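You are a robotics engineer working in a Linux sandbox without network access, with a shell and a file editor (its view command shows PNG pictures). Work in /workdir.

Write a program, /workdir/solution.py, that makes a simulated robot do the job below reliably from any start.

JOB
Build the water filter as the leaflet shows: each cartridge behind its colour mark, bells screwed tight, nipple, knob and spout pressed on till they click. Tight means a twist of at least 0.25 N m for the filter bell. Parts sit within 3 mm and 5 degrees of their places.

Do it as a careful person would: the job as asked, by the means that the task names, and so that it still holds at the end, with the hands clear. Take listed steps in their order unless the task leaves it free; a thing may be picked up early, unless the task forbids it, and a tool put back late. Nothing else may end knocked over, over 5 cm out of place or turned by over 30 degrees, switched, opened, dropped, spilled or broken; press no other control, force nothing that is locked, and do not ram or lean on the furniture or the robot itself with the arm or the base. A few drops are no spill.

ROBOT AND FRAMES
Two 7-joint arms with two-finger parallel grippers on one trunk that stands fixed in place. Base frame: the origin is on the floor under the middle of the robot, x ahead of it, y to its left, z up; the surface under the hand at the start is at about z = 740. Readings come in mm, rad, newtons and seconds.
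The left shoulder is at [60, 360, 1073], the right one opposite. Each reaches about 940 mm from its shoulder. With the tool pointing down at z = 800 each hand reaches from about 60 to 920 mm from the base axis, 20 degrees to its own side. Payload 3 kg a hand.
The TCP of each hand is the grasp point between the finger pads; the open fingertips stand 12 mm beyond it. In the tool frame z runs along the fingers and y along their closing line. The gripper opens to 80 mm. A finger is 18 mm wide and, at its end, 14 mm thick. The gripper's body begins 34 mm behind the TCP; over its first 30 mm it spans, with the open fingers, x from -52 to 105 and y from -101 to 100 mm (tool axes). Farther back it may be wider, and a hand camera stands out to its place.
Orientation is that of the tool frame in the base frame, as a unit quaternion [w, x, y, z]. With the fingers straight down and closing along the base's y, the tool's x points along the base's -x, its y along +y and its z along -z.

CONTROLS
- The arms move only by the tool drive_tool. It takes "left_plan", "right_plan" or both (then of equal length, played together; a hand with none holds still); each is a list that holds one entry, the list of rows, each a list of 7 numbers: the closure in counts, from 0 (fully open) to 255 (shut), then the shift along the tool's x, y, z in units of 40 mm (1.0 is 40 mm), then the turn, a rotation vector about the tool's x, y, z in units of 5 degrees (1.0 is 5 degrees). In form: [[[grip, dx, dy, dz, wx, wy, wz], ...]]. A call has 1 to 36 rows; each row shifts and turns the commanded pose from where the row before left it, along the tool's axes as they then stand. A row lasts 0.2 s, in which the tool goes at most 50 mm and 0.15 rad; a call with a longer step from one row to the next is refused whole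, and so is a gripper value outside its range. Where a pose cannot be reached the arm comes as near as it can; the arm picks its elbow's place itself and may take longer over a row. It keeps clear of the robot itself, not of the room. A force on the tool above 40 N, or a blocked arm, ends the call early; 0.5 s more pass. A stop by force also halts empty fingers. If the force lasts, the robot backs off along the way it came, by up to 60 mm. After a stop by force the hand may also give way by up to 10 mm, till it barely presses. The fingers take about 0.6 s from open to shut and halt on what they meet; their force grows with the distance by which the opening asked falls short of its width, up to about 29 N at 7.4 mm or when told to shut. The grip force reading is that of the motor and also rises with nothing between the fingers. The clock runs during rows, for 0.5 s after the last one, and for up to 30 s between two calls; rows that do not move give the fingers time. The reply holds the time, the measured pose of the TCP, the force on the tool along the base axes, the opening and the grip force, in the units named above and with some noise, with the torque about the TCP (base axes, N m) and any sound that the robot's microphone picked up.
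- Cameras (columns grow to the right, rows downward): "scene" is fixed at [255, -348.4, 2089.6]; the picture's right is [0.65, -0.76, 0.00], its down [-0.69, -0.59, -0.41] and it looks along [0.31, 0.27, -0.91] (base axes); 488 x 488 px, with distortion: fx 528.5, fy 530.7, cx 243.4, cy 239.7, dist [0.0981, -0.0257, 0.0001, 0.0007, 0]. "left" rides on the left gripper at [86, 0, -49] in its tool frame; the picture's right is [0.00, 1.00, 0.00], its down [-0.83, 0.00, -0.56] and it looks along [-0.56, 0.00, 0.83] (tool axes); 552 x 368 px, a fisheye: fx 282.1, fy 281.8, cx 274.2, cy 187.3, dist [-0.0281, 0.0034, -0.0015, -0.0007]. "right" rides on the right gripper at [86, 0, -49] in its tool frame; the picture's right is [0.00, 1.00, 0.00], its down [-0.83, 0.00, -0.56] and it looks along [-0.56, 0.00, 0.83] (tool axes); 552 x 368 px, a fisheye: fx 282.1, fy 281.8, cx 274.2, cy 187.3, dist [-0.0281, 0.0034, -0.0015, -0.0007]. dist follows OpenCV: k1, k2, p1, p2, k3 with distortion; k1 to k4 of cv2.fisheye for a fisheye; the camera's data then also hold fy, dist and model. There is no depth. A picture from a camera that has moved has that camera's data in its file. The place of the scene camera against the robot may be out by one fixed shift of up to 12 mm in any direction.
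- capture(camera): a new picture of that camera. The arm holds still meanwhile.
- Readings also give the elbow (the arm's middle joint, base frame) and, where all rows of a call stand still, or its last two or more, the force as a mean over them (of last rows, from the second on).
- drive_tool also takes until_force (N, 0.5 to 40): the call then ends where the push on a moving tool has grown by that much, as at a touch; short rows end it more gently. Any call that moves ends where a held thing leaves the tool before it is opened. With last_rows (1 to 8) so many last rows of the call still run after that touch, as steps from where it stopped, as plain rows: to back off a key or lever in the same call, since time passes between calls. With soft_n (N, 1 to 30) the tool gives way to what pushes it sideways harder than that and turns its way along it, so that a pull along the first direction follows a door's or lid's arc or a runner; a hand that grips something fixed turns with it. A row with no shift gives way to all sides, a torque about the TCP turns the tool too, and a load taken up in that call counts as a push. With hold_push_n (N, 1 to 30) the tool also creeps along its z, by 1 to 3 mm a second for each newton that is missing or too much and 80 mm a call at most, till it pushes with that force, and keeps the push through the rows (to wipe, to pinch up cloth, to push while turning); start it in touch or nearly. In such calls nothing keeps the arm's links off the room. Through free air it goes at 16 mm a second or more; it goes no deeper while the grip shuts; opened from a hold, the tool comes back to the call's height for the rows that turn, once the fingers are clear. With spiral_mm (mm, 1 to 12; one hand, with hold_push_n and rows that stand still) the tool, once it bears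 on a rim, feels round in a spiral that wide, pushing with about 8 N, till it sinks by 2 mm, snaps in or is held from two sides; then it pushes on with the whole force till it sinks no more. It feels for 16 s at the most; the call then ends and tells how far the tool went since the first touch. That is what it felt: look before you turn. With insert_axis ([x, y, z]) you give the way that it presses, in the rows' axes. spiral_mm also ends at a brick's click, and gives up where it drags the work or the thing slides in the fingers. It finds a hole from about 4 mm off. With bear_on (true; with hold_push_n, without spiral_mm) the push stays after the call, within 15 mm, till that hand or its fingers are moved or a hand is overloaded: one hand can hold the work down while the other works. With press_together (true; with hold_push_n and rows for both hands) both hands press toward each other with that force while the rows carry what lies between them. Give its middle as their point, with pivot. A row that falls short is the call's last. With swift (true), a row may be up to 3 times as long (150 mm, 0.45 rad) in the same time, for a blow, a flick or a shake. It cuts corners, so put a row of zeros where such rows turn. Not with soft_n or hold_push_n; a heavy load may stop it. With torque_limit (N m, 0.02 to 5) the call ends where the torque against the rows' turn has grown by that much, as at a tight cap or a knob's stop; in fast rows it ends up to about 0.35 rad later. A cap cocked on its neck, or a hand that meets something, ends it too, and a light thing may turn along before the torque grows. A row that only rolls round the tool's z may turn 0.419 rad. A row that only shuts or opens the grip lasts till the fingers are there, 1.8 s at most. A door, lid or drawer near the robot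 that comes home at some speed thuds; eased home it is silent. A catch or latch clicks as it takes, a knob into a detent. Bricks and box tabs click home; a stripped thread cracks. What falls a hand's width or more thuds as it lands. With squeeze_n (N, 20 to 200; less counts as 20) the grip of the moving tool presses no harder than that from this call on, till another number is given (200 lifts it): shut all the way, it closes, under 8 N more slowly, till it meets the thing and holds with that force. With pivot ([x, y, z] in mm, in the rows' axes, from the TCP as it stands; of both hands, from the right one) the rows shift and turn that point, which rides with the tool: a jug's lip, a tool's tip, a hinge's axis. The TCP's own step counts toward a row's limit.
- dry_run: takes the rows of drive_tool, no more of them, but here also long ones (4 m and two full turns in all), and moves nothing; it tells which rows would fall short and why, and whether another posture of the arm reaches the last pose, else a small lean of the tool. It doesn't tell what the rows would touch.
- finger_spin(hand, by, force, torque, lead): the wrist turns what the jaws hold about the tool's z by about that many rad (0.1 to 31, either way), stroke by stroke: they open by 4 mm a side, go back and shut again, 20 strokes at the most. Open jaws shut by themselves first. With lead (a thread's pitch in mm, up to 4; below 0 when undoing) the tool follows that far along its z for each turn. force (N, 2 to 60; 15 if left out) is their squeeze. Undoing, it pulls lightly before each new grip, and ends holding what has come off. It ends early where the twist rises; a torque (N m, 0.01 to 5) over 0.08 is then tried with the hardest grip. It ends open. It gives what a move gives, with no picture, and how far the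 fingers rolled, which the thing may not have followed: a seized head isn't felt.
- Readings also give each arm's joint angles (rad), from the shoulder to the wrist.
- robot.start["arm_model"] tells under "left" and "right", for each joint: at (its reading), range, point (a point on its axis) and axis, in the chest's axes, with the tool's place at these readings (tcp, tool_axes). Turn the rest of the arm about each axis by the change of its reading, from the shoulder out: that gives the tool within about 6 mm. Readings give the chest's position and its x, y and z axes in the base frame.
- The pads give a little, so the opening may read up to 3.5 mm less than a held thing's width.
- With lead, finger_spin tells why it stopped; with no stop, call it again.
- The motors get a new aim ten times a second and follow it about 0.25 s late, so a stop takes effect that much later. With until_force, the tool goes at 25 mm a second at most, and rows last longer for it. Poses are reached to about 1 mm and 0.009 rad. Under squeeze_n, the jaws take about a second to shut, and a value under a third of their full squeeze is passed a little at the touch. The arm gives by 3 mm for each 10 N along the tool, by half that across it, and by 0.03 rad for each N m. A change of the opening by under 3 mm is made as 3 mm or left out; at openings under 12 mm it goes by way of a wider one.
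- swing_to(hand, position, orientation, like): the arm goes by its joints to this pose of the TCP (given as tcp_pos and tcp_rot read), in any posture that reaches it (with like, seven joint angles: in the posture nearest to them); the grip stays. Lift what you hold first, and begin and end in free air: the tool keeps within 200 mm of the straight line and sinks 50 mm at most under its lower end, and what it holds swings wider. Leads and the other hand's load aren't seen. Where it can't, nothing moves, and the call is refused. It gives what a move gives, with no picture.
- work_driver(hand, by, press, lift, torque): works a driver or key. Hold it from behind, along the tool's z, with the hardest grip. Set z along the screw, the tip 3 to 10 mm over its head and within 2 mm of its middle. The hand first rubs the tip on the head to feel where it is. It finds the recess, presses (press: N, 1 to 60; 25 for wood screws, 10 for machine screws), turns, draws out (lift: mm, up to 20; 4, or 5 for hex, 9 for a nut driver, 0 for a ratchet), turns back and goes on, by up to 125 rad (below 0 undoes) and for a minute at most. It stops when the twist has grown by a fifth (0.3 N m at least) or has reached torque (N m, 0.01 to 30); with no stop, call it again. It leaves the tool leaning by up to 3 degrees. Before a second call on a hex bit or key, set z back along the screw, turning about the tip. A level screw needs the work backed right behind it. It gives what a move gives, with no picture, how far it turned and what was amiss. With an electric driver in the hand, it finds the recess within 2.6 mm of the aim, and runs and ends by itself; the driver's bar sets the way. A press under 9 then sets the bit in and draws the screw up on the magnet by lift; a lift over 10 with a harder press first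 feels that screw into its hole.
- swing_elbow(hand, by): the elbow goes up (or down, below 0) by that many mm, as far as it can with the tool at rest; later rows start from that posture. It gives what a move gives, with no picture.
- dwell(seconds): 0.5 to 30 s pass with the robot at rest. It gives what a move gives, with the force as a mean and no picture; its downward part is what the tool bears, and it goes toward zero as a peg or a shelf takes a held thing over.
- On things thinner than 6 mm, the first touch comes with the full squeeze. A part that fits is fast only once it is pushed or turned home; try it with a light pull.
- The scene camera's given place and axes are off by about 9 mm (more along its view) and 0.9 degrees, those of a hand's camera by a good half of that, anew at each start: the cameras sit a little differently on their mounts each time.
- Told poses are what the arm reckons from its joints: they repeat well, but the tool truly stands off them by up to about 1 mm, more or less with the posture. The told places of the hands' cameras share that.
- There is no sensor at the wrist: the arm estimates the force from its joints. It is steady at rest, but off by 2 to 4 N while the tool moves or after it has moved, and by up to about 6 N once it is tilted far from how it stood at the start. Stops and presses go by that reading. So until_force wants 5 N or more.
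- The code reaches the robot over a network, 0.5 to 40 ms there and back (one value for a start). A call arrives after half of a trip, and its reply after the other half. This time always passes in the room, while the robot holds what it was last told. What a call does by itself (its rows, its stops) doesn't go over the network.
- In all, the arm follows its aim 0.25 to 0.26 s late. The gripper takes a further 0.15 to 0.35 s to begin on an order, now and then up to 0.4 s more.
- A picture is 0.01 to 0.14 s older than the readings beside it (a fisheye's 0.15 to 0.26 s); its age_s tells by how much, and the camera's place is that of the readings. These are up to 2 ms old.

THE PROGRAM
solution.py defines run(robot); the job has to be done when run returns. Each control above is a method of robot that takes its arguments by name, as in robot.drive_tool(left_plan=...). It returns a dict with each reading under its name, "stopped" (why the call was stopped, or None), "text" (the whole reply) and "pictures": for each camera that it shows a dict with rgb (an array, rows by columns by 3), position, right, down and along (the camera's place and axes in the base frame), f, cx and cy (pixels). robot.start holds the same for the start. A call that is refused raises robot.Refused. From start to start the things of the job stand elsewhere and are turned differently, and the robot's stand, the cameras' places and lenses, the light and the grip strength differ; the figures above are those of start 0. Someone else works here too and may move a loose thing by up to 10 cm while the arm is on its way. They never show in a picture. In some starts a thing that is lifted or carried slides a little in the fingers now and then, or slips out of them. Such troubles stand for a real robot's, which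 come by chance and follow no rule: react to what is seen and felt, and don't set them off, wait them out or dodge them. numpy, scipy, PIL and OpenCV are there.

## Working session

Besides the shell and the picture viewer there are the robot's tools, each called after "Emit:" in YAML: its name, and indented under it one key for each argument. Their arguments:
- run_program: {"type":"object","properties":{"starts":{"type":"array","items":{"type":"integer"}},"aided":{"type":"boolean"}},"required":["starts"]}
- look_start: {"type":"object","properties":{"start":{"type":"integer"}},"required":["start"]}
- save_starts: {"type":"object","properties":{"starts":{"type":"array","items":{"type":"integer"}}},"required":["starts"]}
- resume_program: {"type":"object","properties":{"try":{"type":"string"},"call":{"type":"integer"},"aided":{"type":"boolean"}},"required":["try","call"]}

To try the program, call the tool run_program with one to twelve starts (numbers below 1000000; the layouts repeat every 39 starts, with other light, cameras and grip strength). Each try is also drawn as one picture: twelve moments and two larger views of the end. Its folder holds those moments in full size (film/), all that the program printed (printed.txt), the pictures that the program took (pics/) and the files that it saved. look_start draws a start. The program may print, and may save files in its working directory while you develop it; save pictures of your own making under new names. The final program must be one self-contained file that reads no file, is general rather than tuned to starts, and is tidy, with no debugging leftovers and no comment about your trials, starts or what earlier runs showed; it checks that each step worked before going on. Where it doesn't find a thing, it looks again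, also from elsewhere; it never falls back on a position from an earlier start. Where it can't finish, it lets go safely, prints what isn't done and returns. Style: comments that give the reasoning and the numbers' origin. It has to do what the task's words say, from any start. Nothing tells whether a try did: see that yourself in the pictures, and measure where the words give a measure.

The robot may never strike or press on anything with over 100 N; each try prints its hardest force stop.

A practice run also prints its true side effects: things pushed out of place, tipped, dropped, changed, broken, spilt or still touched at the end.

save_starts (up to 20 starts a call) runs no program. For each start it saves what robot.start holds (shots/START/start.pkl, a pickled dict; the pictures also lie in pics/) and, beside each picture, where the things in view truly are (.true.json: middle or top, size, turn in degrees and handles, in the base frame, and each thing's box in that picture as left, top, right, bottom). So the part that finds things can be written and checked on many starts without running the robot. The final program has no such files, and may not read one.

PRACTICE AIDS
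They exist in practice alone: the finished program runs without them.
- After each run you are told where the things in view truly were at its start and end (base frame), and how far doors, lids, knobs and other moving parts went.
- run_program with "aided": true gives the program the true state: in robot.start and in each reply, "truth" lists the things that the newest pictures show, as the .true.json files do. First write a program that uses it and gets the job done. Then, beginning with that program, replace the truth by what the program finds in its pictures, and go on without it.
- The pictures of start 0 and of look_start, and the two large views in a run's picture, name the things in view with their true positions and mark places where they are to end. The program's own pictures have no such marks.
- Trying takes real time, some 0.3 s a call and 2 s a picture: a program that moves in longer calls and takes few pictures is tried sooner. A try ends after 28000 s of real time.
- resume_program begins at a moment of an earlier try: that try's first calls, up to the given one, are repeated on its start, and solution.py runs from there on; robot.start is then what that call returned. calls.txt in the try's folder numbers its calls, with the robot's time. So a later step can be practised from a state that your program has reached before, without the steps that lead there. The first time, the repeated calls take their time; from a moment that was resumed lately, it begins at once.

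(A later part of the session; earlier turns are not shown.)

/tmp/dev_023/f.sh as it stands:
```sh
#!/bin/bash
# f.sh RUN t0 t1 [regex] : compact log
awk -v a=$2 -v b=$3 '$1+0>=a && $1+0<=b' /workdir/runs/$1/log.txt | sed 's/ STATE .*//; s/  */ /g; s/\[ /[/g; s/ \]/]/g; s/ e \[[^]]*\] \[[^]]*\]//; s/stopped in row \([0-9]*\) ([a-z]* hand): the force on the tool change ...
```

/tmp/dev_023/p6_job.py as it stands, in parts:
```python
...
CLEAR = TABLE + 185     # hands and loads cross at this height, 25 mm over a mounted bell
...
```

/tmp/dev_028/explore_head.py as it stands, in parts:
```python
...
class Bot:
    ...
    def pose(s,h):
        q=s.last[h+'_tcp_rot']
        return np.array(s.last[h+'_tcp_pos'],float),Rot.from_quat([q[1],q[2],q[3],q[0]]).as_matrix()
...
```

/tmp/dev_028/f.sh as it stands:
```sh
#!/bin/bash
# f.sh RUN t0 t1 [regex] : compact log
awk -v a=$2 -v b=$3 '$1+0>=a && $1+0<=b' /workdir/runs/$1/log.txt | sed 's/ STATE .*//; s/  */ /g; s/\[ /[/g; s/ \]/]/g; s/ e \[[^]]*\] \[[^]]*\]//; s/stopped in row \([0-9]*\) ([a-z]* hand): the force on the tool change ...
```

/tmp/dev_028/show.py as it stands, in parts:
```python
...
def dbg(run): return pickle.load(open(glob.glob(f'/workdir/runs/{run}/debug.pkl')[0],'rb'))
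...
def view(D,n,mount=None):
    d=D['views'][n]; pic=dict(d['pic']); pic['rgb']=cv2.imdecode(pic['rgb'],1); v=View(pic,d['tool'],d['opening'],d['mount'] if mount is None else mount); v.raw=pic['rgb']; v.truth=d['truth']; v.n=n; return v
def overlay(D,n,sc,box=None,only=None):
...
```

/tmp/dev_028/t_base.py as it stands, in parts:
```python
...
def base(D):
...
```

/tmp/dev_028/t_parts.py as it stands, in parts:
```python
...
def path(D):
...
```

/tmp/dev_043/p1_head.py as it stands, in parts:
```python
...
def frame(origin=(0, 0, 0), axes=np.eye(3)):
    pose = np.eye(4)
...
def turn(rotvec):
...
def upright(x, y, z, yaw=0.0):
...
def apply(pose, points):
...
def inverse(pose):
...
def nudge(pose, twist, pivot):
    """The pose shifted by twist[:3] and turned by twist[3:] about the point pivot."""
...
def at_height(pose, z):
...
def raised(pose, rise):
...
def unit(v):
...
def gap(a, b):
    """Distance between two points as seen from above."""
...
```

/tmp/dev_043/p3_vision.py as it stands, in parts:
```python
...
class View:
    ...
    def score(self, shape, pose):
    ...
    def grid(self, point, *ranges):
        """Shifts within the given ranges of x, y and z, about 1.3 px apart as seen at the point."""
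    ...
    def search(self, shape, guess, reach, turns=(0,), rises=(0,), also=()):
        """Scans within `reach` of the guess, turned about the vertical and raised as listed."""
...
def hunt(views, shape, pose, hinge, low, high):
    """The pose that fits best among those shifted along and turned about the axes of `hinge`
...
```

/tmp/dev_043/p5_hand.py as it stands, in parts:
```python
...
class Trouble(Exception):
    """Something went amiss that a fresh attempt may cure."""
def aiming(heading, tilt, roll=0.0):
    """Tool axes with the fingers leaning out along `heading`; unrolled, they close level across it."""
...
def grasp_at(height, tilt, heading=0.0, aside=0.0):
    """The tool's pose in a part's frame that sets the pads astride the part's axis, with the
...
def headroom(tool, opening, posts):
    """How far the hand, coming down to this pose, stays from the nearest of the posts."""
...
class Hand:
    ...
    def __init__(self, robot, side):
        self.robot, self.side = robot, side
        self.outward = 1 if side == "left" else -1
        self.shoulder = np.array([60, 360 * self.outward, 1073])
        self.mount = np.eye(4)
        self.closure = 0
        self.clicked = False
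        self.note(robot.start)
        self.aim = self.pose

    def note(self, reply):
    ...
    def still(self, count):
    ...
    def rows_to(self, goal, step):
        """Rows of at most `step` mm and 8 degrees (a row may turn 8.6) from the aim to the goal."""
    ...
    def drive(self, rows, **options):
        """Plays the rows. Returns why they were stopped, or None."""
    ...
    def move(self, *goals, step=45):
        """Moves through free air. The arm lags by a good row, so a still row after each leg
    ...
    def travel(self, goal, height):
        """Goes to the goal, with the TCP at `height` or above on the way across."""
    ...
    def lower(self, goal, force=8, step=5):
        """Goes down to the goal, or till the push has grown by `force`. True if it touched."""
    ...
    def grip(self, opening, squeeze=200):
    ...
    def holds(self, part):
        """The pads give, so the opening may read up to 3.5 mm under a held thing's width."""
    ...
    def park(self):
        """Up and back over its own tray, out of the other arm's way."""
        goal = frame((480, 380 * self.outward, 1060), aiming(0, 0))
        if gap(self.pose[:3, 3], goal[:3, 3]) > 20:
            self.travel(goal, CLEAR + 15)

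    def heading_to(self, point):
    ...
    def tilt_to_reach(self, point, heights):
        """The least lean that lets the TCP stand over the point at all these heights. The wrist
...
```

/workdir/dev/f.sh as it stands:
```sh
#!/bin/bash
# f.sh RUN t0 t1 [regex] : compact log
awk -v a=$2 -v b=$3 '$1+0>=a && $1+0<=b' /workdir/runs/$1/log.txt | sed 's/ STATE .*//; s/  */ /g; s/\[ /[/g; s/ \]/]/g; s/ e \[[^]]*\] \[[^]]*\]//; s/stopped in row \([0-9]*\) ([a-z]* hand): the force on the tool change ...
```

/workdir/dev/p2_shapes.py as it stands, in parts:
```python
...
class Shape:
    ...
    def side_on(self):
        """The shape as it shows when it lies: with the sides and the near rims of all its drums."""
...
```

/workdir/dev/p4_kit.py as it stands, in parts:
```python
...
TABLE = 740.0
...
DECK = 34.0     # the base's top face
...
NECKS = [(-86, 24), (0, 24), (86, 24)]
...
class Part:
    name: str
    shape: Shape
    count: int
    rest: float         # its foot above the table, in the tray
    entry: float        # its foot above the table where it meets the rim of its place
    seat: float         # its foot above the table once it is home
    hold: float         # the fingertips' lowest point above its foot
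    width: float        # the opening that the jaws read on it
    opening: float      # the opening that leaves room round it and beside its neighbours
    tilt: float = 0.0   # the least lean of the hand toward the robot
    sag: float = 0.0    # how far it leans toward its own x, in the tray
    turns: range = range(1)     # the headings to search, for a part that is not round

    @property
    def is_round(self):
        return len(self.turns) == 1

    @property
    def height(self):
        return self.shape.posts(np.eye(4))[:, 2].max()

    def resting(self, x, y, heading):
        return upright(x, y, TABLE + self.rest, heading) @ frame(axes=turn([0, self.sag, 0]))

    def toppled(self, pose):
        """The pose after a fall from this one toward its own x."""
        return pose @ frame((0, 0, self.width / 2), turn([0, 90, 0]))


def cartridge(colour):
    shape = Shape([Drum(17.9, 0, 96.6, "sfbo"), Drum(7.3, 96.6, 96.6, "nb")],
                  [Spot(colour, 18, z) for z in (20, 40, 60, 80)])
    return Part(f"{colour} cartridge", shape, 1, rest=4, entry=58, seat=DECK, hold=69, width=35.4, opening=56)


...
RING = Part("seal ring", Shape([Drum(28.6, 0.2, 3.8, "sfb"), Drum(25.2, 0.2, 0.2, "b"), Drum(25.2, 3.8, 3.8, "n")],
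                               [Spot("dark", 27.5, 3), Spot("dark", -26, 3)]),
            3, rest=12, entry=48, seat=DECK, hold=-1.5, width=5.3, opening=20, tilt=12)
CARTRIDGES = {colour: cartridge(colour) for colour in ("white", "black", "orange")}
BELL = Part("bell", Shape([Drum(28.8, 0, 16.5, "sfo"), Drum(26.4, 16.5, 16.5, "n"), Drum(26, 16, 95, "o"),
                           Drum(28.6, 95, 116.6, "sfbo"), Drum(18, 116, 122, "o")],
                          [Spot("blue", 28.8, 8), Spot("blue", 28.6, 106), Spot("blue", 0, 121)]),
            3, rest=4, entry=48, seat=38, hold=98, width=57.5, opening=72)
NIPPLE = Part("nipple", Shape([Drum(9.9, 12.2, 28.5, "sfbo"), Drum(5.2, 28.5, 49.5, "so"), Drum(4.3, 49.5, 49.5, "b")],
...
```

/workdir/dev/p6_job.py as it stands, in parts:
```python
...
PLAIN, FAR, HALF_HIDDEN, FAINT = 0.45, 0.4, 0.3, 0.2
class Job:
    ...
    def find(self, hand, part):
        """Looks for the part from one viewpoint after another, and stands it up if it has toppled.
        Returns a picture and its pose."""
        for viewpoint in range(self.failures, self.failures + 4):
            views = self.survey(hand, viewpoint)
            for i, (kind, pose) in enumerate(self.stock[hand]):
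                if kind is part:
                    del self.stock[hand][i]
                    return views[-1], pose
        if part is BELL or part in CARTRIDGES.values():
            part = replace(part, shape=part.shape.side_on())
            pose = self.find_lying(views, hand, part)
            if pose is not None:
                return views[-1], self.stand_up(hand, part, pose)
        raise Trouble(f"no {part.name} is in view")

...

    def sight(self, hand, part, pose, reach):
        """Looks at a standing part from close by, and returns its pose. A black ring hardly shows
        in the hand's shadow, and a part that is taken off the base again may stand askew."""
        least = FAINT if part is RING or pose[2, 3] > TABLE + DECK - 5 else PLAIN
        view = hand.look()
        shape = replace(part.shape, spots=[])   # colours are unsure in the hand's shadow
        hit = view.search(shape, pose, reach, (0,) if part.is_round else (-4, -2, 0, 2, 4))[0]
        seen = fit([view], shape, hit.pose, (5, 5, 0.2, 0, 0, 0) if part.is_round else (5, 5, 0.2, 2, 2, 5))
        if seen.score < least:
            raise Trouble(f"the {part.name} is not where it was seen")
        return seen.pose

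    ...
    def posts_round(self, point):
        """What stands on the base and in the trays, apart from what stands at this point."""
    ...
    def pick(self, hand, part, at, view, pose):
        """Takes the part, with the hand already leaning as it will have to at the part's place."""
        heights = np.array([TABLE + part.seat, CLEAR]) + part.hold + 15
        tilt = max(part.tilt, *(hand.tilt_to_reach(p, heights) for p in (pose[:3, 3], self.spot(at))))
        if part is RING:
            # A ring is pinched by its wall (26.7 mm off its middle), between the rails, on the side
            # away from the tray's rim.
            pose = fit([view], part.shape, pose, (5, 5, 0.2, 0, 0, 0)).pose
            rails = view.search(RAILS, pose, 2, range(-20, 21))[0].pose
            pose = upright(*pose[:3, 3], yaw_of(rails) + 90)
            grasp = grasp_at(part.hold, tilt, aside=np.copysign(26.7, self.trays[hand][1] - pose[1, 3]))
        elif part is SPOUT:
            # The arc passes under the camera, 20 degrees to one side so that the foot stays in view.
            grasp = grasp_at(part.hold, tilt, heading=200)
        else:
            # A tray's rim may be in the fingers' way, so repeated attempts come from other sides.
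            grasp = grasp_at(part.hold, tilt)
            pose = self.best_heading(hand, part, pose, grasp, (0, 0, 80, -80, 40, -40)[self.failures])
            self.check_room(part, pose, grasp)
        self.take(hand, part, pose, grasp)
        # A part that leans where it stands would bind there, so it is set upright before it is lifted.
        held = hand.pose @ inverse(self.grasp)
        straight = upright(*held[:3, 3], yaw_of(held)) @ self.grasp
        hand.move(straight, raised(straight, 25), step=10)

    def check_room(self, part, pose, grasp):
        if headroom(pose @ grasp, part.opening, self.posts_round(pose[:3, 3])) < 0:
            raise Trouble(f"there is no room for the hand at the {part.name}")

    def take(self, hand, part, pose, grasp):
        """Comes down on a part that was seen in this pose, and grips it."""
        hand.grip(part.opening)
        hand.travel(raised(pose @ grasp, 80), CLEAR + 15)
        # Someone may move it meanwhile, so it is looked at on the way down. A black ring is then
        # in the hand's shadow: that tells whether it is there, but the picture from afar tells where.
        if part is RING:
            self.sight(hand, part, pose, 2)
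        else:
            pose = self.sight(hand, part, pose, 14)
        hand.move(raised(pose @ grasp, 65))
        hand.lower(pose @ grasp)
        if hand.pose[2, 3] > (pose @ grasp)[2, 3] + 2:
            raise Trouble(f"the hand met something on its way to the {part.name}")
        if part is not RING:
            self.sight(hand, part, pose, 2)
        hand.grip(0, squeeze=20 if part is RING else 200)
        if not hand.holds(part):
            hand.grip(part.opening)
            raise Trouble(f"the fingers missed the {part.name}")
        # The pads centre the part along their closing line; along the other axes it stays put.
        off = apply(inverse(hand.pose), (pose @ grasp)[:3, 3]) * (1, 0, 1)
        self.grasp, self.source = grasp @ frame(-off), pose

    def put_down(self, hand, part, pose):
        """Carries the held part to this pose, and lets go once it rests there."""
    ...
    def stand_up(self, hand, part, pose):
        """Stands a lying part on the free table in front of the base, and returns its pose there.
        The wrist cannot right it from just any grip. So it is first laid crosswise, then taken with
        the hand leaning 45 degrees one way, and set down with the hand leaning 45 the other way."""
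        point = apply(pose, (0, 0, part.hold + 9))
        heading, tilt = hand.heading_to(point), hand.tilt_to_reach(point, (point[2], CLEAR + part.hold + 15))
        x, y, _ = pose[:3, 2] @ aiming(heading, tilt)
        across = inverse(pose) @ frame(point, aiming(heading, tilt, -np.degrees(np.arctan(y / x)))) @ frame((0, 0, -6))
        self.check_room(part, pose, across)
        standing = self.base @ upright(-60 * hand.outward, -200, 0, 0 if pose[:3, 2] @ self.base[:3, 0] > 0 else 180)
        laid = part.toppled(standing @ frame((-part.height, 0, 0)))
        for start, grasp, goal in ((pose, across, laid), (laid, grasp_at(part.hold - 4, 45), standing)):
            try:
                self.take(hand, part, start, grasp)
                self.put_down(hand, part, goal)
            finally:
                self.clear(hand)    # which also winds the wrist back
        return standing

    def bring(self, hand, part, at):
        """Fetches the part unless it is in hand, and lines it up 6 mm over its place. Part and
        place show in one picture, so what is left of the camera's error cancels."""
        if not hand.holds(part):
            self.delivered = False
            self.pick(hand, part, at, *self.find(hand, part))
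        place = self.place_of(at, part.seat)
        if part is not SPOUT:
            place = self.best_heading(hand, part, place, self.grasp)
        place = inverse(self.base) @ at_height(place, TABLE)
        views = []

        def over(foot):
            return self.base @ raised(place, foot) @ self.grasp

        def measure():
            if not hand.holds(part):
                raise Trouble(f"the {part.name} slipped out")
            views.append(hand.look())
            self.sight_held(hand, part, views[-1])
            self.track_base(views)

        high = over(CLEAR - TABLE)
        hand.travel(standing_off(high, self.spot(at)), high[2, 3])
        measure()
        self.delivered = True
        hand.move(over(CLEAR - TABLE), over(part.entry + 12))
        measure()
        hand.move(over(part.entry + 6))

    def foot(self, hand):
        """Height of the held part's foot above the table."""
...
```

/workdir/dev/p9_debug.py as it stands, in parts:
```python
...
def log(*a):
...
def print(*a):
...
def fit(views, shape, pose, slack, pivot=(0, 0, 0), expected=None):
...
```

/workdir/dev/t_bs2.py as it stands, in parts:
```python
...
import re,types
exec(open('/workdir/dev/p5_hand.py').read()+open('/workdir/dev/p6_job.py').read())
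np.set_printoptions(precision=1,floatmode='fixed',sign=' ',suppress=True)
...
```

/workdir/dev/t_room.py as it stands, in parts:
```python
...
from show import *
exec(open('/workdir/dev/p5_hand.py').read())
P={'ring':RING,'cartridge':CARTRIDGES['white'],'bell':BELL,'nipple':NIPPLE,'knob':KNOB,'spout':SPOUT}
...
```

View /workdir/v/a.png

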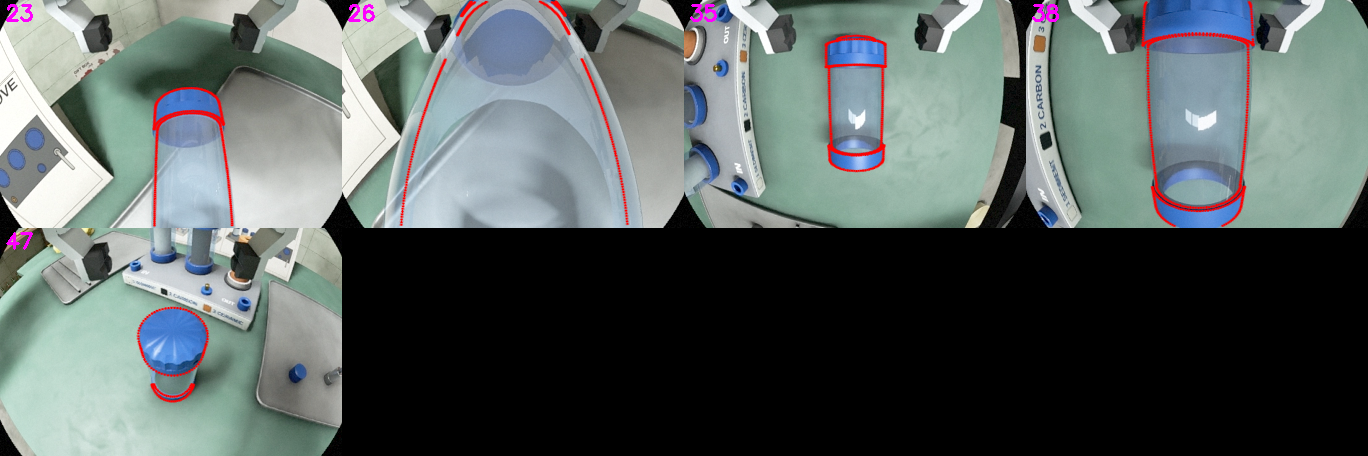

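```bash
cd /workdir && python3 - <<'EOF'
p='dev/p5_hand.py'; s=open(p).read()
s=s.rstrip('\n')+'''

    def grasp_across(self, pose, height):
        """The grasp from above on a lying part, that far from its foot. The pads' middle stays
        3 mm over its axis, which keeps the fingertips off the table."""
        point = apply(pose, (0, 0, height))
        heading, tilt = self.heading_to(point), self.tilt_to_reach(point, (point[2], CLEAR + 115))
        x, y, _ = pose[:3, 2] @ aiming(heading, tilt)
        return inverse(pose) @ frame(point, aiming(heading, tilt, -np.degrees(np.arctan(y / x)))) @ frame((0, 0, -6))
'''
open(p,'w').write(s)
p='dev/p6_job.py'; s=open(p).read()
old=s[s.index("        point = apply(pose, (0, 0, part.hold + 9))\n"):s.index("        standing = self.base @ upright(-60")]
new='''        posts = self.posts_round(pose[:3, 3])
        grasps = [hand.grasp_across(pose, height) for height in (8, part.hold + 9)]     # at either end
        grasps = [grasp for grasp in grasps if headroom(pose @ grasp, part.opening, posts) > 0]
        if not grasps:
            raise Trouble(f"there is no room for the hand at the lying {part.name}")
        grasps.sort(key=lambda grasp: gap((pose @ grasp)[:3, 3], hand.shoulder))
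        across = grasps[self.failures // 2 % len(grasps)]
'''
s=s.replace(old,new)
s=s.replace('''            self.check_room(part, pose, grasp)
''','''            if headroom(pose @ grasp, part.opening, self.posts_round(pose[:3, 3])) < 0:
                raise Trouble(f"there is no room for the hand at the {part.name}")
''')
old=s[s.index("    def check_room("):s.index("    def take(self")]
s=s.replace(old,"")
s=s.replace('''        """Looks at a standing part from close by, and returns its pose. A black ring hardly shows
        in the hand's shadow, and a part that is taken off the base again may stand askew."""
        least = FAINT if part is RING or pose[2, 3] > TABLE + DECK - 5 else PLAIN
''','''        """Looks at a loose part from close by, and returns its pose. A black ring hardly shows in
        the hand's shadow, and a part that lies or is on the base may be askew or half hidden."""
        least = FAINT if part is RING or pose[2, 3] > TABLE + 15 else PLAIN
''')
open(p,'w').write(s)
EOF
python3 dev/build.py debug skip=seal,screwing,nipple,knob,spout extra=x_top.py goon attempts=4
```

```text
1313 lines
```

Emit:
run_program:
  starts: [1088,1089,1090,1091,1092,1093]
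  aided: true

```text
start 1088: the program ran to its end; ended at 559 s after 285 calls; force stops 0; side effects: none; picture: runs/046_start1088/film.png
truly, at the start (base frame, mm): filter base middle [710.0, 30.0, 769.0], turned -90.0 degrees; seal ring middle [642.0, 439.0, 754.0], turned -98.0 degrees; sediment cartridge middle [817.0, 327.0, 792.0], turned -98.0 degrees; seal ring middle [630.0, 352.0, 754.0], turned -98.0 degrees; carbon cartridge middle [805.0, 240.0, 792.0], turned -98.0 degrees; seal ring middle [619.0, 265.0, 754.0], turned -98.0 degrees; ceramic cartridge middle [829.0, 414.0, 792.0], turned -98.0 degrees; filter bell middle [809.0, -216.0, 804.0], turned -96.0 degrees; filter bell middle [799.0, -303.0, 804.0], turned -96.0 degrees; filter bell middle [790.0, -391.0, 804.0], turned -96.0 degrees; hose nipple middle [718.0, 270.0, 770.0], turned -98.0 degrees; swan spout middle [639.0, -338.0, 817.0], turned -6.0 degrees; tap knob middle [633.0, -215.0, 755.0], turned -96.0 degrees; aluminium tray middle [728.0, 339.0, 749.0], turned -98.0 degrees; baking tray middle [715.0, -294.0, 749.0], turned -96.0 degrees
truly, at the end (base frame, mm): filter base middle [711.0, 30.0, 769.0], turned -90.0 degrees; seal ring middle [642.0, 439.0, 754.0], turned -98.0 degrees; sediment cartridge middle [734.0, 116.0, 822.0], turned -128.0 degrees; seal ring middle [630.0, 352.0, 754.0], turned -98.0 degrees; carbon cartridge middle [734.0, 31.0, 822.0], turned -94.0 degrees; seal ring middle [619.0, 265.0, 754.0], turned -98.0 degrees; ceramic cartridge middle [735.0, -56.0, 822.0], turned -149.0 degrees; filter bell middle [735.0, -56.0, 845.0], turned -33.0 degrees; filter bell middle [734.0, 116.0, 845.0], turned -85.0 degrees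; filter bell middle [735.0, 30.0, 845.0], turned -59.0 degrees; hose nipple middle [718.0, 270.0, 770.0], turned -98.0 degrees; swan spout middle [640.0, -338.0, 817.0], turned -6.0 degrees; tap knob middle [633.0, -215.0, 755.0], turned -96.0 degrees; aluminium tray middle [728.0, 339.0, 749.0], turned -98.0 degrees; baking tray middle [715.0, -294.0, 749.0], turned -96.0 degrees
153 cartridge 1: toppled on purpose
324 setting on bell 1: toppled on purpose
555 The filter is built.
end 559 s, 285 calls

start 1089: the program ran to its end; ended at 676 s after 304 calls; force stops 0; side effects: none; picture: runs/046_start1089/film.png
truly, at the start (base frame, mm): filter base middle [664.0, -25.0, 769.0], turned -86.0 degrees; seal ring middle [612.0, 390.0, 754.0], turned -102.0 degrees; sediment cartridge middle [778.0, 265.0, 792.0], turned -102.0 degrees; seal ring middle [594.0, 304.0, 754.0], turned -102.0 degrees; carbon cartridge middle [760.0, 179.0, 792.0], turned -102.0 degrees; seal ring middle [576.0, 218.0, 754.0], turned -102.0 degrees; ceramic cartridge middle [796.0, 351.0, 792.0], turned -102.0 degrees; filter bell middle [769.0, -243.0, 804.0], turned -92.0 degrees; filter bell middle [766.0, -331.0, 804.0], turned -92.0 degrees; filter bell middle [763.0, -419.0, 804.0], turned -92.0 degrees; hose nipple middle [675.0, 216.0, 770.0], turned -102.0 degrees; swan spout middle [609.0, -378.0, 817.0], turned -2.0 degrees; tap knob middle [593.0, -256.0, 755.0], turned -92.0 degrees; baking tray middle [681.0, -329.0, 749.0], turned -92.0 degrees; aluminium tray middle [690.0, 284.0, 749.0], turned -102.0 degrees
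truly, at the end (base frame, mm): filter base middle [665.0, -25.0, 769.0], turned -86.0 degrees; seal ring middle [612.0, 390.0, 754.0], turned -102.0 degrees; sediment cartridge middle [683.0, 62.0, 822.0], turned -119.0 degrees; seal ring middle [594.0, 304.0, 754.0], turned -102.0 degrees; carbon cartridge middle [688.0, -23.0, 822.0], turned -33.0 degrees; seal ring middle [576.0, 218.0, 754.0], turned -102.0 degrees; ceramic cartridge middle [694.0, -109.0, 822.0], turned -153.0 degrees; filter bell middle [689.0, -23.0, 845.0], turned -64.0 degrees; filter bell middle [683.0, 62.0, 845.0], turned -85.0 degrees; filter bell middle [664.0, -359.0, 773.0], turned 121.0 degrees; hose nipple middle [675.0, 216.0, 770.0], turned -102.0 degrees; swan spout middle [609.0, -377.0, 817.0], turned -2.0 degrees; tap knob middle [593.0, -256.0, 755.0], turned -92.0 degrees; baking tray middle [681.0, -329.0, 749.0], turned -92.0 degrees; aluminium tray middle [690.0, 284.0, 749.0], turned -102.0 degrees
117 cartridge 2: toppled on purpose
358 setting on bell 2: toppled on purpose
453 setting on bell 3: there is no room for the hand at the lying bell
523 setting on bell 3: there is no room for the hand at the lying bell
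589 setting on bell 3: there is no room for the hand at the lying bell
660 setting on bell 3: there is no room for the hand at the lying bell
660 The filter is built.
end 676 s, 304 calls

start 1090: the program ran to its end; ended at 363 s after 209 calls; force stops 0; side effects: none; picture: runs/046_start1090/film.png
truly, at the start (base frame, mm): filter base middle [695.0, -76.0, 769.0], turned -86.0 degrees; seal ring middle [644.0, 350.0, 754.0], turned -100.0 degrees; sediment cartridge middle [814.0, 231.0, 792.0], turned -100.0 degrees; seal ring middle [629.0, 263.0, 754.0], turned -100.0 degrees; carbon cartridge middle [799.0, 144.0, 792.0], turned -100.0 degrees; seal ring middle [614.0, 176.0, 754.0], turned -100.0 degrees; ceramic cartridge middle [829.0, 318.0, 792.0], turned -100.0 degrees; filter bell middle [821.0, -302.0, 804.0], turned -90.0 degrees; filter bell middle [821.0, -390.0, 804.0], turned -90.0 degrees; filter bell middle [820.0, -478.0, 804.0], turned -90.0 degrees; hose nipple middle [714.0, 177.0, 770.0], turned -100.0 degrees; swan spout middle [665.0, -441.0, 817.0], turned 0.0 degrees; tap knob middle [646.0, -319.0, 755.0], turned -90.0 degrees; baking tray middle [736.0, -390.0, 749.0], turned -90.0 degrees; aluminium tray middle [725.0, 246.0, 749.0], turned -100.0 degrees
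truly, at the end (base frame, mm): filter base middle [695.0, -76.0, 769.0], turned -86.0 degrees; seal ring middle [644.0, 350.0, 754.0], turned -100.0 degrees; sediment cartridge middle [713.0, 12.0, 822.0], turned -118.0 degrees; seal ring middle [629.0, 263.0, 754.0], turned -100.0 degrees; carbon cartridge middle [719.0, -74.0, 822.0], turned -115.0 degrees; seal ring middle [614.0, 176.0, 754.0], turned -100.0 degrees; ceramic cartridge middle [724.0, -161.0, 822.0], turned -110.0 degrees; filter bell middle [719.0, -74.0, 845.0], turned -57.0 degrees; filter bell middle [713.0, 11.0, 845.0], turned -33.0 degrees; filter bell middle [724.0, -160.0, 845.0], turned -41.0 degrees; hose nipple middle [714.0, 177.0, 770.0], turned -100.0 degrees; swan spout middle [666.0, -441.0, 817.0], turned 0.0 degrees; tap knob middle [646.0, -319.0, 755.0], turned -90.0 degrees; baking tray middle [736.0, -390.0, 749.0], turned -90.0 degrees; aluminium tray middle [725.0, 246.0, 749.0], turned -100.0 degrees
117 cartridge 2: toppled on purpose
270 setting on bell 2: toppled on purpose
359 The filter is built.
end 363 s, 209 calls

start 1091: the program ran to its end; ended at 499 s after 294 calls; force stops 0; side effects: none; picture: runs/046_start1091/film.png
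truly, at the start (base frame, mm): filter base middle [666.0, -125.0, 769.0], turned -94.0 degrees; seal ring middle [611.0, 297.0, 754.0], turned -97.0 degrees; sediment cartridge middle [787.0, 186.0, 792.0], turned -97.0 degrees; seal ring middle [601.0, 209.0, 754.0], turned -97.0 degrees; carbon cartridge middle [776.0, 99.0, 792.0], turned -97.0 degrees; seal ring middle [590.0, 122.0, 754.0], turned -97.0 degrees; ceramic cartridge middle [798.0, 274.0, 792.0], turned -97.0 degrees; filter bell middle [775.0, -337.0, 804.0], turned -90.0 degrees; filter bell middle [775.0, -425.0, 804.0], turned -90.0 degrees; filter bell middle [775.0, -513.0, 804.0], turned -90.0 degrees; hose nipple middle [689.0, 128.0, 770.0], turned -97.0 degrees; swan spout middle [620.0, -477.0, 817.0], turned 0.0 degrees; tap knob middle [600.0, -355.0, 755.0], turned -90.0 degrees; aluminium tray middle [698.0, 197.0, 749.0], turned -97.0 degrees; baking tray middle [690.0, -425.0, 749.0], turned -90.0 degrees
truly, at the end (base frame, mm): filter base middle [665.0, -125.0, 769.0], turned -94.0 degrees; seal ring middle [611.0, 297.0, 754.0], turned -97.0 degrees; sediment cartridge middle [819.0, 252.0, 762.0], turned -20.0 degrees; seal ring middle [601.0, 209.0, 754.0], turned -97.0 degrees; carbon cartridge middle [719.0, 142.0, 762.0], turned 178.0 degrees; seal ring middle [590.0, 122.0, 754.0], turned -97.0 degrees; ceramic cartridge middle [683.0, -213.0, 822.0], turned -117.0 degrees; filter bell middle [683.0, -213.0, 845.0], turned -57.0 degrees; filter bell middle [695.0, -41.0, 845.0], turned -33.0 degrees; filter bell middle [689.0, -127.0, 845.0], turned -50.0 degrees; hose nipple middle [689.0, 128.0, 770.0], turned -97.0 degrees; swan spout middle [620.0, -477.0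, 817.0], turned 0.0 degrees; tap knob middle [600.0, -355.0, 755.0], turned -90.0 degrees; baking tray middle [690.0, -425.0, 749.0], turned -90.0 degrees; aluminium tray middle [698.0, 197.0, 749.0], turned -97.0 degrees
132 cartridge 2: toppled on purpose
149 cartridge 2: the black cartridge is not where it was seen
164 cartridge 2: the black cartridge is not where it was seen
177 cartridge 2: the black cartridge is not where it was seen
199 cartridge 1: the white cartridge is not where it was seen
217 cartridge 1: the white cartridge is not where it was seen
229 cartridge 1: the white cartridge is not where it was seen
242 cartridge 1: the white cartridge is not where it was seen
320 setting on bell 2: toppled on purpose
496 The filter is built.
end 499 s, 294 calls

start 1092: the program ran to its end; ended at 407 s after 233 calls; force stops 0; side effects: none; picture: runs/046_start1092/film.png
truly, at the start (base frame, mm): filter base middle [667.0, -27.0, 769.0], turned -89.0 degrees; seal ring middle [598.0, 386.0, 754.0], turned -96.0 degrees; sediment cartridge middle [776.0, 279.0, 792.0], turned -96.0 degrees; seal ring middle [589.0, 299.0, 754.0], turned -96.0 degrees; carbon cartridge middle [766.0, 192.0, 792.0], turned -96.0 degrees; seal ring middle [579.0, 211.0, 754.0], turned -96.0 degrees; ceramic cartridge middle [785.0, 367.0, 792.0], turned -96.0 degrees; filter bell middle [750.0, -240.0, 804.0], turned -88.0 degrees; filter bell middle [754.0, -328.0, 804.0], turned -88.0 degrees; filter bell middle [757.0, -416.0, 804.0], turned -88.0 degrees; hose nipple middle [679.0, 219.0, 770.0], turned -96.0 degrees; swan spout middle [601.0, -386.0, 817.0], turned 2.0 degrees; tap knob middle [576.0, -265.0, 755.0], turned -88.0 degrees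; baking tray middle [669.0, -332.0, 749.0], turned -88.0 degrees; aluminium tray middle [686.0, 289.0, 749.0], turned -96.0 degrees; filter leaflet middle [956.0, -34.0, 873.0], turned -90.0 degrees
truly, at the end (base frame, mm): filter base middle [667.0, -26.0, 769.0], turned -89.0 degrees; seal ring middle [598.0, 386.0, 754.0], turned -96.0 degrees; sediment cartridge middle [690.0, 60.0, 822.0], turned -115.0 degrees; seal ring middle [589.0, 299.0, 754.0], turned -96.0 degrees; carbon cartridge middle [691.0, -26.0, 822.0], turned -94.0 degrees; seal ring middle [579.0, 211.0, 754.0], turned -96.0 degrees; ceramic cartridge middle [692.0, -112.0, 822.0], turned -138.0 degrees; filter bell middle [692.0, -112.0, 845.0], turned -61.0 degrees; filter bell middle [690.0, 60.0, 845.0], turned -32.0 degrees; filter bell middle [691.0, -26.0, 845.0], turned -45.0 degrees; hose nipple middle [679.0, 219.0, 770.0], turned -96.0 degrees; swan spout middle [601.0, -386.0, 817.0], turned 2.0 degrees; tap knob middle [576.0, -265.0, 755.0], turned -88.0 degrees; baking tray middle [669.0, -332.0, 749.0], turned -88.0 degrees; aluminium tray middle [686.0, 289.0, 749.0], turned -96.0 degrees
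81 cartridge 3: toppled on purpose
386 setting on bell 3: the right hand fell short of its goal
390 setting on bell 3: the right hand fell short of its goal
404 The filter is built.
end 407 s, 233 calls

start 1093: the program ran to its end; ended at 512 s after 277 calls; force stops 0; side effects: none; picture: runs/046_start1093/film.png
truly, at the start (base frame, mm): filter base middle [648.0, -26.0, 769.0], turned -96.0 degrees; seal ring middle [593.0, 399.0, 754.0], turned -98.0 degrees; sediment cartridge middle [767.0, 286.0, 792.0], turned -98.0 degrees; seal ring middle [581.0, 312.0, 754.0], turned -98.0 degrees; carbon cartridge middle [755.0, 199.0, 792.0], turned -98.0 degrees; seal ring middle [569.0, 224.0, 754.0], turned -98.0 degrees; ceramic cartridge middle [779.0, 373.0, 792.0], turned -98.0 degrees; filter bell middle [771.0, -263.0, 804.0], turned -95.0 degrees; filter bell middle [763.0, -351.0, 804.0], turned -95.0 degrees; filter bell middle [756.0, -439.0, 804.0], turned -95.0 degrees; hose nipple middle [668.0, 229.0, 770.0], turned -98.0 degrees; swan spout middle [604.0, -389.0, 817.0], turned -5.0 degrees; tap knob middle [595.0, -266.0, 755.0], turned -95.0 degrees; aluminium tray middle [678.0, 298.0, 749.0], turned -98.0 degrees; baking tray middle [678.0, -344.0, 749.0], turned -95.0 degrees
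truly, at the end (base frame, mm): filter base middle [648.0, -26.0, 769.0], turned -96.0 degrees; seal ring middle [593.0, 399.0, 754.0], turned -98.0 degrees; sediment cartridge middle [767.0, 286.0, 792.0], turned -98.0 degrees; seal ring middle [581.0, 312.0, 754.0], turned -98.0 degrees; carbon cartridge middle [680.0, 57.0, 822.0], turned -91.0 degrees; seal ring middle [569.0, 224.0, 754.0], turned -98.0 degrees; ceramic cartridge middle [663.0, -114.0, 822.0], turned -59.0 degrees; filter bell middle [672.0, -29.0, 845.0], turned -75.0 degrees; filter bell middle [681.0, 57.0, 845.0], turned -87.0 degrees; filter bell middle [663.0, -114.0, 845.0], turned 63.0 degrees; hose nipple middle [668.0, 229.0, 770.0], turned -98.0 degrees; swan spout middle [604.0, -389.0, 817.0], turned -5.0 degrees; tap knob middle [595.0, -266.0, 755.0], turned -95.0 degrees; baking tray middle [678.0, -344.0, 749.0], turned -95.0 degrees; aluminium tray middle [678.0, 298.0, 749.0], turned -98.0 degrees
79 cartridge 3: toppled on purpose
214 cartridge 2: the left hand fell short of its goal
217 cartridge 2: the left hand fell short of its goal
219 cartridge 2: the left hand fell short of its goal
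222 cartridge 2: the left hand fell short of its goal
358 setting on bell 3: toppled on purpose
364 setting on bell 3: the right hand fell short of its goal
509 The filter is built.
end 512 s, 277 calls
```

```bash
cd /workdir && echo 1093; W=130 dev/f.sh 046_start1093 135 220 '#|PRINT' | sed 's/ F \[[^]]*\]//; s/ g [0-9.]* *$//' | awk 'NR%1==0' | cut -c1-110; echo 1092; W=130 dev/f.sh 046_start1092 374 392 '#|PRINT' | sed 's/ F \[[^]]*\]//'
```

```text
1093
 136.5 #83 l [454.7 36.1 838.6] hd84 tl45 o 55.5
 137.7 #85 l [460.1 35.8 825.] hd84 tl45 o 55.5
 141.5 #86 l [460.6 36.2 759.8] hd84 tl45 o 55.5
 142.7 #88 l [460.6 36.3 759.7] hd84 tl45 o 35.5
 149.8 #89 l [455.8 50.7 850.3] hd84 tl45 o 35.4
 153.0 #90 l [455.9 49.8 819.6] hd84 tl45 o 35.4 g 35.6 ["TOUCH row 13
 154.1 #91 l [455.9 49.8 819.6] hd84 tl45 o 55.4
 155.5 #92 l [455.5 50. 844.6] hd84 tl45 o 55.4
 159.6 #93 l [481. 379.8 1060.3] hd-0 tl0 o 55.4
 160.5 #94 l [481. 379.5 1060.3] hd-0 tl0 o 55.4
 163.6 #95 l [454.9 53. 900.5] hd-38 tl0 o 55.4
 164.8 #97 l [457.2 52.3 885.2] hd-38 tl0 o 55.4
 168.4 #98 l [456.8 51.9 821.3] hd-38 tl0 o 55.4
 170.1 #100 l [456.6 51.8 821.4] hd-38 tl0 o 35.4
 172.1 #101 l [456.2 51.5 847.1] hd-38 tl0 o 35.4
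 175.7 #102 l [651.6 -106.1 1005.6] hd-38 tl0 o 35.4
 178.8 #104 l [663.1 -115. 891.8] hd-38 tl0 o 35.4
 181.3 #106 l [663.5 -115.5 886.] hd-38 tl0 o 35.4
 184.5 #107 l [664.3 -115.9 855.7] hd-38 tl0 o 35.4 g 35.8 ["TOUCH row 13
 185.6 #108 l [664.3 -115.9 855.7] hd-38 tl0 o 55.4
 186.9 #109 l [663.9 -115.9 880.5] hd-38 tl0 o 55.4
 189.3 #110 l [664.7 -114.8 940.3] hd-13 tl0 o 55.4
 191.1 #112 l [664.7 -114.8 940.3] hd-13 tl0 o 80.0
 194.5 #113 l [509.6 369.9 1058.6] hd0 tl0 o 80.0
 196.0 #115 l [581.7 290.1 1059.6] hd0 tl0 o 80.0
 198.4 #117 l [581.7 290.2 1059.7] hd0 tl0 o 56.0
 201.1 #118 l [751.8 198.6 904.7] hd-33 tl0 o 56.0
 202.3 #120 l [756. 198. 889.4] hd-33 tl0 o 56.0
 205.9 #121 l [756.2 198.3 824.6] hd-33 tl0 o 56.0
 207.1 #123 l [756.2 198.3 824.6] hd-33 tl0 o 35.5
 209.0 #124 l [756.6 198. 849.2] hd-33 tl0 o 35.5
 212.0 #125 l [663.5 -12.7 1006.3] hd-32 tl0 o 35.5 g 35.9 ['left hand out of reach, approached as far as the
 213.8 #127 l [663.3 -13. 1005.7] hd-33 tl0 o 35.5 g 36.6 ['left hand out of reach, approached as far as the 
 213.8 PRINT cartridge 2: the left hand fell short of its goal
 214.7 #128 l [661.7 -13.9 1006.3] hd-33 tl0 o 35.5 g 35.6 ['left hand out of reach, approached as far as the
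 216.7 #130 l [661.7 -13.9 1006.3] hd-33 tl0 o 35.5 g 35.9 ['left hand out of reach, approached as far as the
 216.7 PRINT cartridge 2: the left hand fell short of its goal
 217.5 #131 l [660.5 -13.8 1005.9] hd-32 tl1 o 35.5 g 35.6 ['left hand out of reach, approached as far as the
 219.4 #133 l [660.5 -13.8 1005.9] hd-32 tl1 o 35.5 g 35.8 ['left hand out of reach, approached as far as the
 219.4 PRINT cartridge 2: the left hand fell short of its goal
1092
 374.4 #213 r [748.6 -240.4 919.3] hd10 tl0 o 72.0 g 0.1 
 378.1 #214 r [750.1 -239.8 853.2] hd10 tl0 o 72.0 g 0.1 
 379.6 #216 r [750.1 -239.9 853.3] hd10 tl0 o 57.1 g 41.0 
 381.6 #217 r [749.9 -240.1 877.3] hd10 tl0 o 57.1 g 40.9 
 382.7 #218 r [750.1 -239.9 887.5] hd10 tl0 o 57.1 g 41.1 
 384.4 #219 r [739.5 -218.5 881.5] hd7 tl28 o 57.1 g 41.3 
 385.6 #220 r [741.8 -218.1 873.5] hd8 tl24 o 57.1 g 41.1 
 385.6 PRINT setting on bell 3: the right hand fell short of its goal
 387.1 #221 r [739.3 -217. 890.] hd7 tl28 o 57.1 g 41.4 
 390.0 #222 r [667.3 -117. 1013.3] hd36 tl4 o 57.1 g 41.2 
 390.0 PRINT setting on bell 3: the right hand fell short of its goal
 391.6 #223 r [671.2 -128.3 1034.5] hd36 tl0 o 57.1 g 40.7 
```

```bash
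cd /workdir && W=200 dev/f.sh 046_start1091 118 200 'fit|PRINT|TOPPLE' | sed 's/ vs exp.*| err/ err/; s/lean \[[^]]*\]//'; python3 - <<'EOF'
import sys; sys.path.insert(0,'/workdir/dev')
from show import *
D=dbg('046_start1091'); ns=[n for n,d in D['views'].items() if 126<d['t']<150]; print(ns)
D2=dbg('046_start1089'); n2=[n for n,d in D2['views'].items() if 400<d['t']<453][-1]
grid([overlay(D,n,.8) for n in ns[-2:]]+[overlay(D2,n2,.8)],3)
EOF
```

```text
 120.4 fit cartridge v66 sc 0.83 [777.11 98.05 744.29]  yaw -35.0 err [1.11 -0.95 0.29] tilt 0 yaw -97.0
 124.2 TOPPLE 45.74812829515516
 131.6 PRINT cartridge 2: toppled on purpose
 149.1 fit cartridge v91 sc 0.03 [579.2 206.96 744.01]  yaw -16.5 err [-139.8 64.96 30.01] tilt 90 yaw 178.0
 149.1 PRINT cartridge 2: the black cartridge is not where it was seen
 164.3 fit cartridge v105 sc 0.25 [585.4 214.63 743.99]  yaw 63.5 err [-133.6 72.63 29.99] tilt 90 yaw 178.0
 164.3 PRINT cartridge 2: the black cartridge is not where it was seen
 177.2 fit cartridge v114 sc 0.33 [592.53 194.51 743.99]  yaw -96.5 err [-126.47 52.51 29.99] tilt 90 yaw 178.0
 177.2 PRINT cartridge 2: the black cartridge is not where it was seen
 199.4 fit cartridge v133 sc 0.38 [808.19 402.66 744.]  yaw 2.4 err [-10.81 150.66 30.] tilt 90 yaw -20.0
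 199.4 PRINT cartridge 1: the white cartridge is not where it was seen
[76, 78, 81, 83, 86, 88, 91]
```

View /workdir/v/a.png

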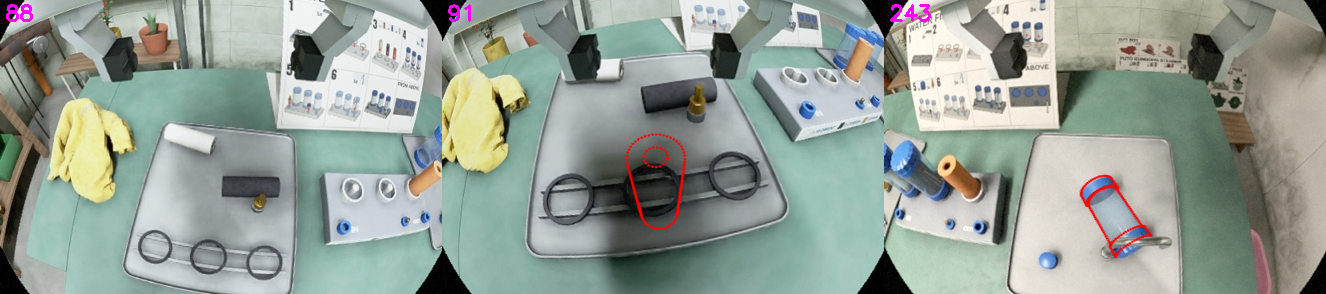

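```bash
cd /workdir && python3 - <<'EOF'
p='dev/p5_hand.py'; s=open(p).read()
s=s.replace('''        self.mount = np.eye(4)
        self.closure = 0
''','''        self.home = frame((480, 380 * self.outward, 1060), aiming(0, 0))
        self.mount = np.eye(4)
        self.closure = 0
''')
s=s.replace('''        goal = frame((480, 380 * self.outward, 1060), aiming(0, 0))
        if gap(self.pose[:3, 3], goal[:3, 3]) > 20:
            self.travel(goal, CLEAR + 15)
''','''        if gap(self.pose[:3, 3], self.home[:3, 3]) > 20:
            self.travel(self.home, CLEAR + 15)

    def unwind(self):
        """Parks by the joints, in the arm's first posture: leaning far aside twists the arm out of it."""
        self.move(at_height(self.aim, max(self.aim[2, 3], CLEAR + 65)))     # a swing may sink by 50 mm
        self.note(self.robot.swing_to(hand=self.side, position=self.home[:3, 3].tolist(), orientation=[0, 0, 1, 0],
                                      like=self.robot.start[f"{self.side}_joint angles"]))
        self.aim = self.pose
''')
old=s[s.index("    def grasp_across("):]
new='''    def grasp_across(self, pose, height, roll):
        """A grasp from above on a lying part, that far from its foot, and rolled by 0 or 180 degrees.
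        The pads' middle stays 3 mm over its axis, which keeps the fingertips off the table."""
        point = apply(pose, (0, 0, height))
        heading, tilt = self.heading_to(point), self.tilt_to_reach(point, (point[2], CLEAR + 115))
        x, y, _ = pose[:3, 2] @ aiming(heading, tilt)
        axes = aiming(heading, tilt, roll - np.degrees(np.arctan(y / x)))
        return inverse(pose) @ frame(point, axes) @ frame((0, 0, -6))
'''
s=s.replace(old,new)
open(p,'w').write(s)

p='dev/p4_kit.py'; s=open(p).read()
s=s.replace('''    turns: range = range(1)     # the headings to search, for a part that is not round
''','''    turns: range = range(1)     # the headings to search, for a part that is not round
    topples: bool = False       # it is tall enough to fall over if it slips out of the fingers
''')
s=s.replace('width=35.4, opening=56)','width=35.4, opening=56, topples=True)').replace('width=57.5, opening=72)','width=57.5, opening=72, topples=True)')
open(p,'w').write(s)

p='dev/p6_job.py'; s=open(p).read()
old=s[s.index("        if part is BELL or part in CARTRIDGES.values():\n"):s.index("    def sight(self, hand, part, pose, reach):")]
new='''            lying = self.find_lying(views, hand, part) if part.topples else None
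            if lying is not None:
                return views[-1], self.stand_up(hand, replace(part, shape=part.shape.side_on()), lying)
        raise Trouble(f"no {part.name} is in view")

    def find_lying(self, views, hand, part):
        """The pose of a part that lies about the hand's tray, maybe with one end on its rim, or None."""
        shape, middle = part.shape.side_on(), (0, 0, part.height / 2)
        guess = part.toppled(part.resting(*self.trays[hand][:2], 0))
        for hit in views[-1].search(shape, guess, 260, range(0, 360, 3), also=views[:-1])[:1]:
            start = hunt(views, shape, hit.pose, hit.pose @ frame(middle), (-10, -5, -5, -3, -10, 0), (4, 5, 5, 3, 10, 0))
            pose = fit(views, shape, start, (3, 3, 3, 3, 3, 0), middle).pose
            if min(view.score(shape, pose) for view in views) > PLAIN:
                # A cartridge's ends look alike; its top has fallen away from where it was taken.
                ends = [pose] if part is BELL else [pose, pose @ frame((0, 0, part.height), turn([180, 0, 0]))]
                return min(ends, key=lambda end: gap(end[:3, 3], self.source[:3, 3]))
        return None

'''
s=s.replace(old,new)
old=s[s.index("        posts = self.posts_round(pose[:3, 3])\n        grasps = [hand.grasp_across"):s.index("    def bring(self, hand, part, at):")]
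new='''        ends = sorted((8, part.hold + 9), key=lambda height: gap(apply(pose, (0, 0, height)), hand.shoulder))
        grasps = [hand.grasp_across(pose, height, roll) for roll in (0, 180) for height in ends]
        roomy = [grasp for grasp in grasps if headroom(pose @ grasp, part.opening, self.posts_round(pose[:3, 3])) > 0]
        if not roomy:
            raise Trouble(f"there is no room for the hand at the lying {part.name}")
        across = roomy[self.failures // 2 % len(roomy)]     # repeated attempts try the other grasps
        standing = self.base @ upright(-60 * hand.outward, -200, 0, 0 if pose[:3, 2] @ self.base[:3, 0] > 0 else 180)
        laid = part.toppled(standing @ frame((-part.height, 0, 0)))
        for start, grasp, goal in ((pose, across, laid), (laid, grasp_at(part.hold - 4, 45), standing)):
            try:
                self.take(hand, part, start, grasp)
                self.put_down(hand, part, goal)
            finally:
                if hand.holds(part):    # it could not be put on with this grasp
                    self.put_down(hand, part, self.source)
                hand.unwind()
        return standing

'''
s=s.replace(old,new)
open(p,'w').write(s)
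EOF
cat > dev/x_top.py <<'EOF'

_pick = Job.pick; _done = set()
def pick(self, hand, part, at, view, pose):
    _pick(self, hand, part, at, view, pose)
    seed = int(abs(self.robot.start["left_tcp_pos"][0]) * 10); rng = np.random.default_rng(seed + (part is BELL))
    kind = "bell" if part is BELL else "cart" if "cartridge" in part.name else None
    if kind and kind not in _done and at == NECKS[seed % 3]:
        _done.add(kind); ang = rng.uniform(-50, 50) + 180 * rng.integers(2) - 10 * (kind == "cart")
        held = hand.pose @ inverse(self.grasp); d = turn([0, 0, ang]) @ (1, 0, 0)
        log("TOPPLE", ang)
        hand.drive(hand.rows_to(nudge(hand.aim, np.r_[0, 0, 0, 27 * np.cross((0, 0, 1), unit(d))], held[:3, 3] + (0, 0, 70)), 45) + hand.still(2))
        hand.aim = hand.pose
        hand.lower(raised(hand.aim, -30), force=6)
        hand.grip(part.opening)
        hand.drive(hand.rows_to(raised(hand.aim, 120), 45) + hand.still(5))
        hand.aim = hand.pose; hand.unwind()
        raise Trouble("toppled on purpose")
Job.pick = pick
EOF
python3 dev/build.py debug skip=screwing,nipple,knob,spout extra=x_top.py
cat > dev/t_lie2.py <<'EOF'
import sys; sys.path.insert(0,'/workdir/dev')
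from show import *
from multiprocessing import Pool
def one(a):
    run,step,part,k=a; D=dbg(run); L=open(f'/workdir/runs/{run}/log.txt').read().split('\n')
    l=[l for l in L if 'STEP '+step in l][0]; c=int(l.split('call ')[1].split()[0]); S=eval(l.split('STATE ')[1]); tray=np.array(S['trays'][k])
    ns=[n for n,d in D['views'].items() if n>c and abs(d['tool'][2,3]-1060)<3][:2]; views=[view(D,n) for n in ns]
    part={**CARTRIDGES,'bell':BELL}[part]; t=time.time()
    shape,middle=part.shape.side_on(),(0,0,part.height/2); guess=part.toppled(part.resting(*tray[:2],0))
    for hit in views[-1].search(shape,guess,260,range(0,360,3),also=views[:-1])[:1]:
        start=hunt(views,shape,hit.pose,hit.pose@frame(middle),(-10,-5,-5,-3,-10,0),(4,5,5,3,10,0)); pose=fit(views,shape,start,(3,3,3,3,3,0),middle).pose
        return run[-4:],part.name[:5],round(hit.score,2),round(min(v.score(shape,pose) for v in views),2),(apply(pose,middle)-tray).round()[:2].tolist(),round(time.time()-t)
A=[(f'043_start{s}',st,p,k) for s in range(1088,1100) for st,p,k in (('nipple','white',0),('nipple','black',0),('knob','bell',1))]
with Pool(4) as P: R=P.map(one,A)
for n in ('white','black','bell'): print(n,[r[2:] for r in R if r and r[1]==n[:5]])
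EOF
nproc; OMP_NUM_THREADS=1 timeout 560 python3 dev/t_lie2.py
```

```text
1319 lines
2
white [(0.55, 0.46, [288.0, -152.0], 87), (0.58, 0.5, [211.0, -168.0], 130), (0.61, 0.5, [224.0, -164.0], 119), (0.56, 0.57, [-146.0, -58.0], 110), (0.57, 0.56, [-132.0, -68.0], 168), (0.53, 0.45, [169.0, -153.0], 128), (0.56, 0.47, [187.0, -164.0], 87), (0.58, 0.63, [2.0, -162.0], 131), (0.55, 0.5, [257.0, -130.0], 123), (0.61, 0.55, [187.0, -165.0], 83), (0.62, 0.52, [180.0, -167.0], 86), (0.62, 0.45, [293.0, -139.0], 106)]
black [(0.54, 0.52, [5.0, -161.0], 29), (0.38, 0.36, [-82.0, -67.0], 20), (0.35, 0.39, [-76.0, -52.0], 16), (0.27, 0.31, [-6.0, -189.0], 11), (0.46, 0.48, [-130.0, -46.0], 22), (0.4, 0.36, [-126.0, -55.0], 18), (0.47, 0.44, [-141.0, -49.0], 28), (0.5, 0.52, [-132.0, -65.0], 22), (0.5, 0.58, [2.0, -168.0], 22), (0.54, 0.51, [-140.0, -60.0], 27), (0.55, 0.59, [-154.0, -56.0], 18), (0.58, 0.59, [-0.0, -162.0], 13)]
bell [(0.26, 0.26, [302.0, 223.0], 10), (0.33, 0.38, [255.0, 177.0], 11), (0.23, 0.2, [280.0, 197.0], 10), (0.19, 0.15, [114.0, 321.0], 12), (0.33, 0.35, [271.0, 179.0], 11), (0.21, 0.24, [300.0, 193.0], 10), (0.36, 0.35, [257.0, 184.0], 12), (0.21, 0.23, [276.0, 198.0], 11), (0.3, 0.4, [271.0, 179.0], 8), (0.17, 0.26, [272.0, 189.0], 11), (0.2, 0.35, [289.0, 188.0], 5), (0.2, 0.18, [285.0, 199.0], 5)]
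```

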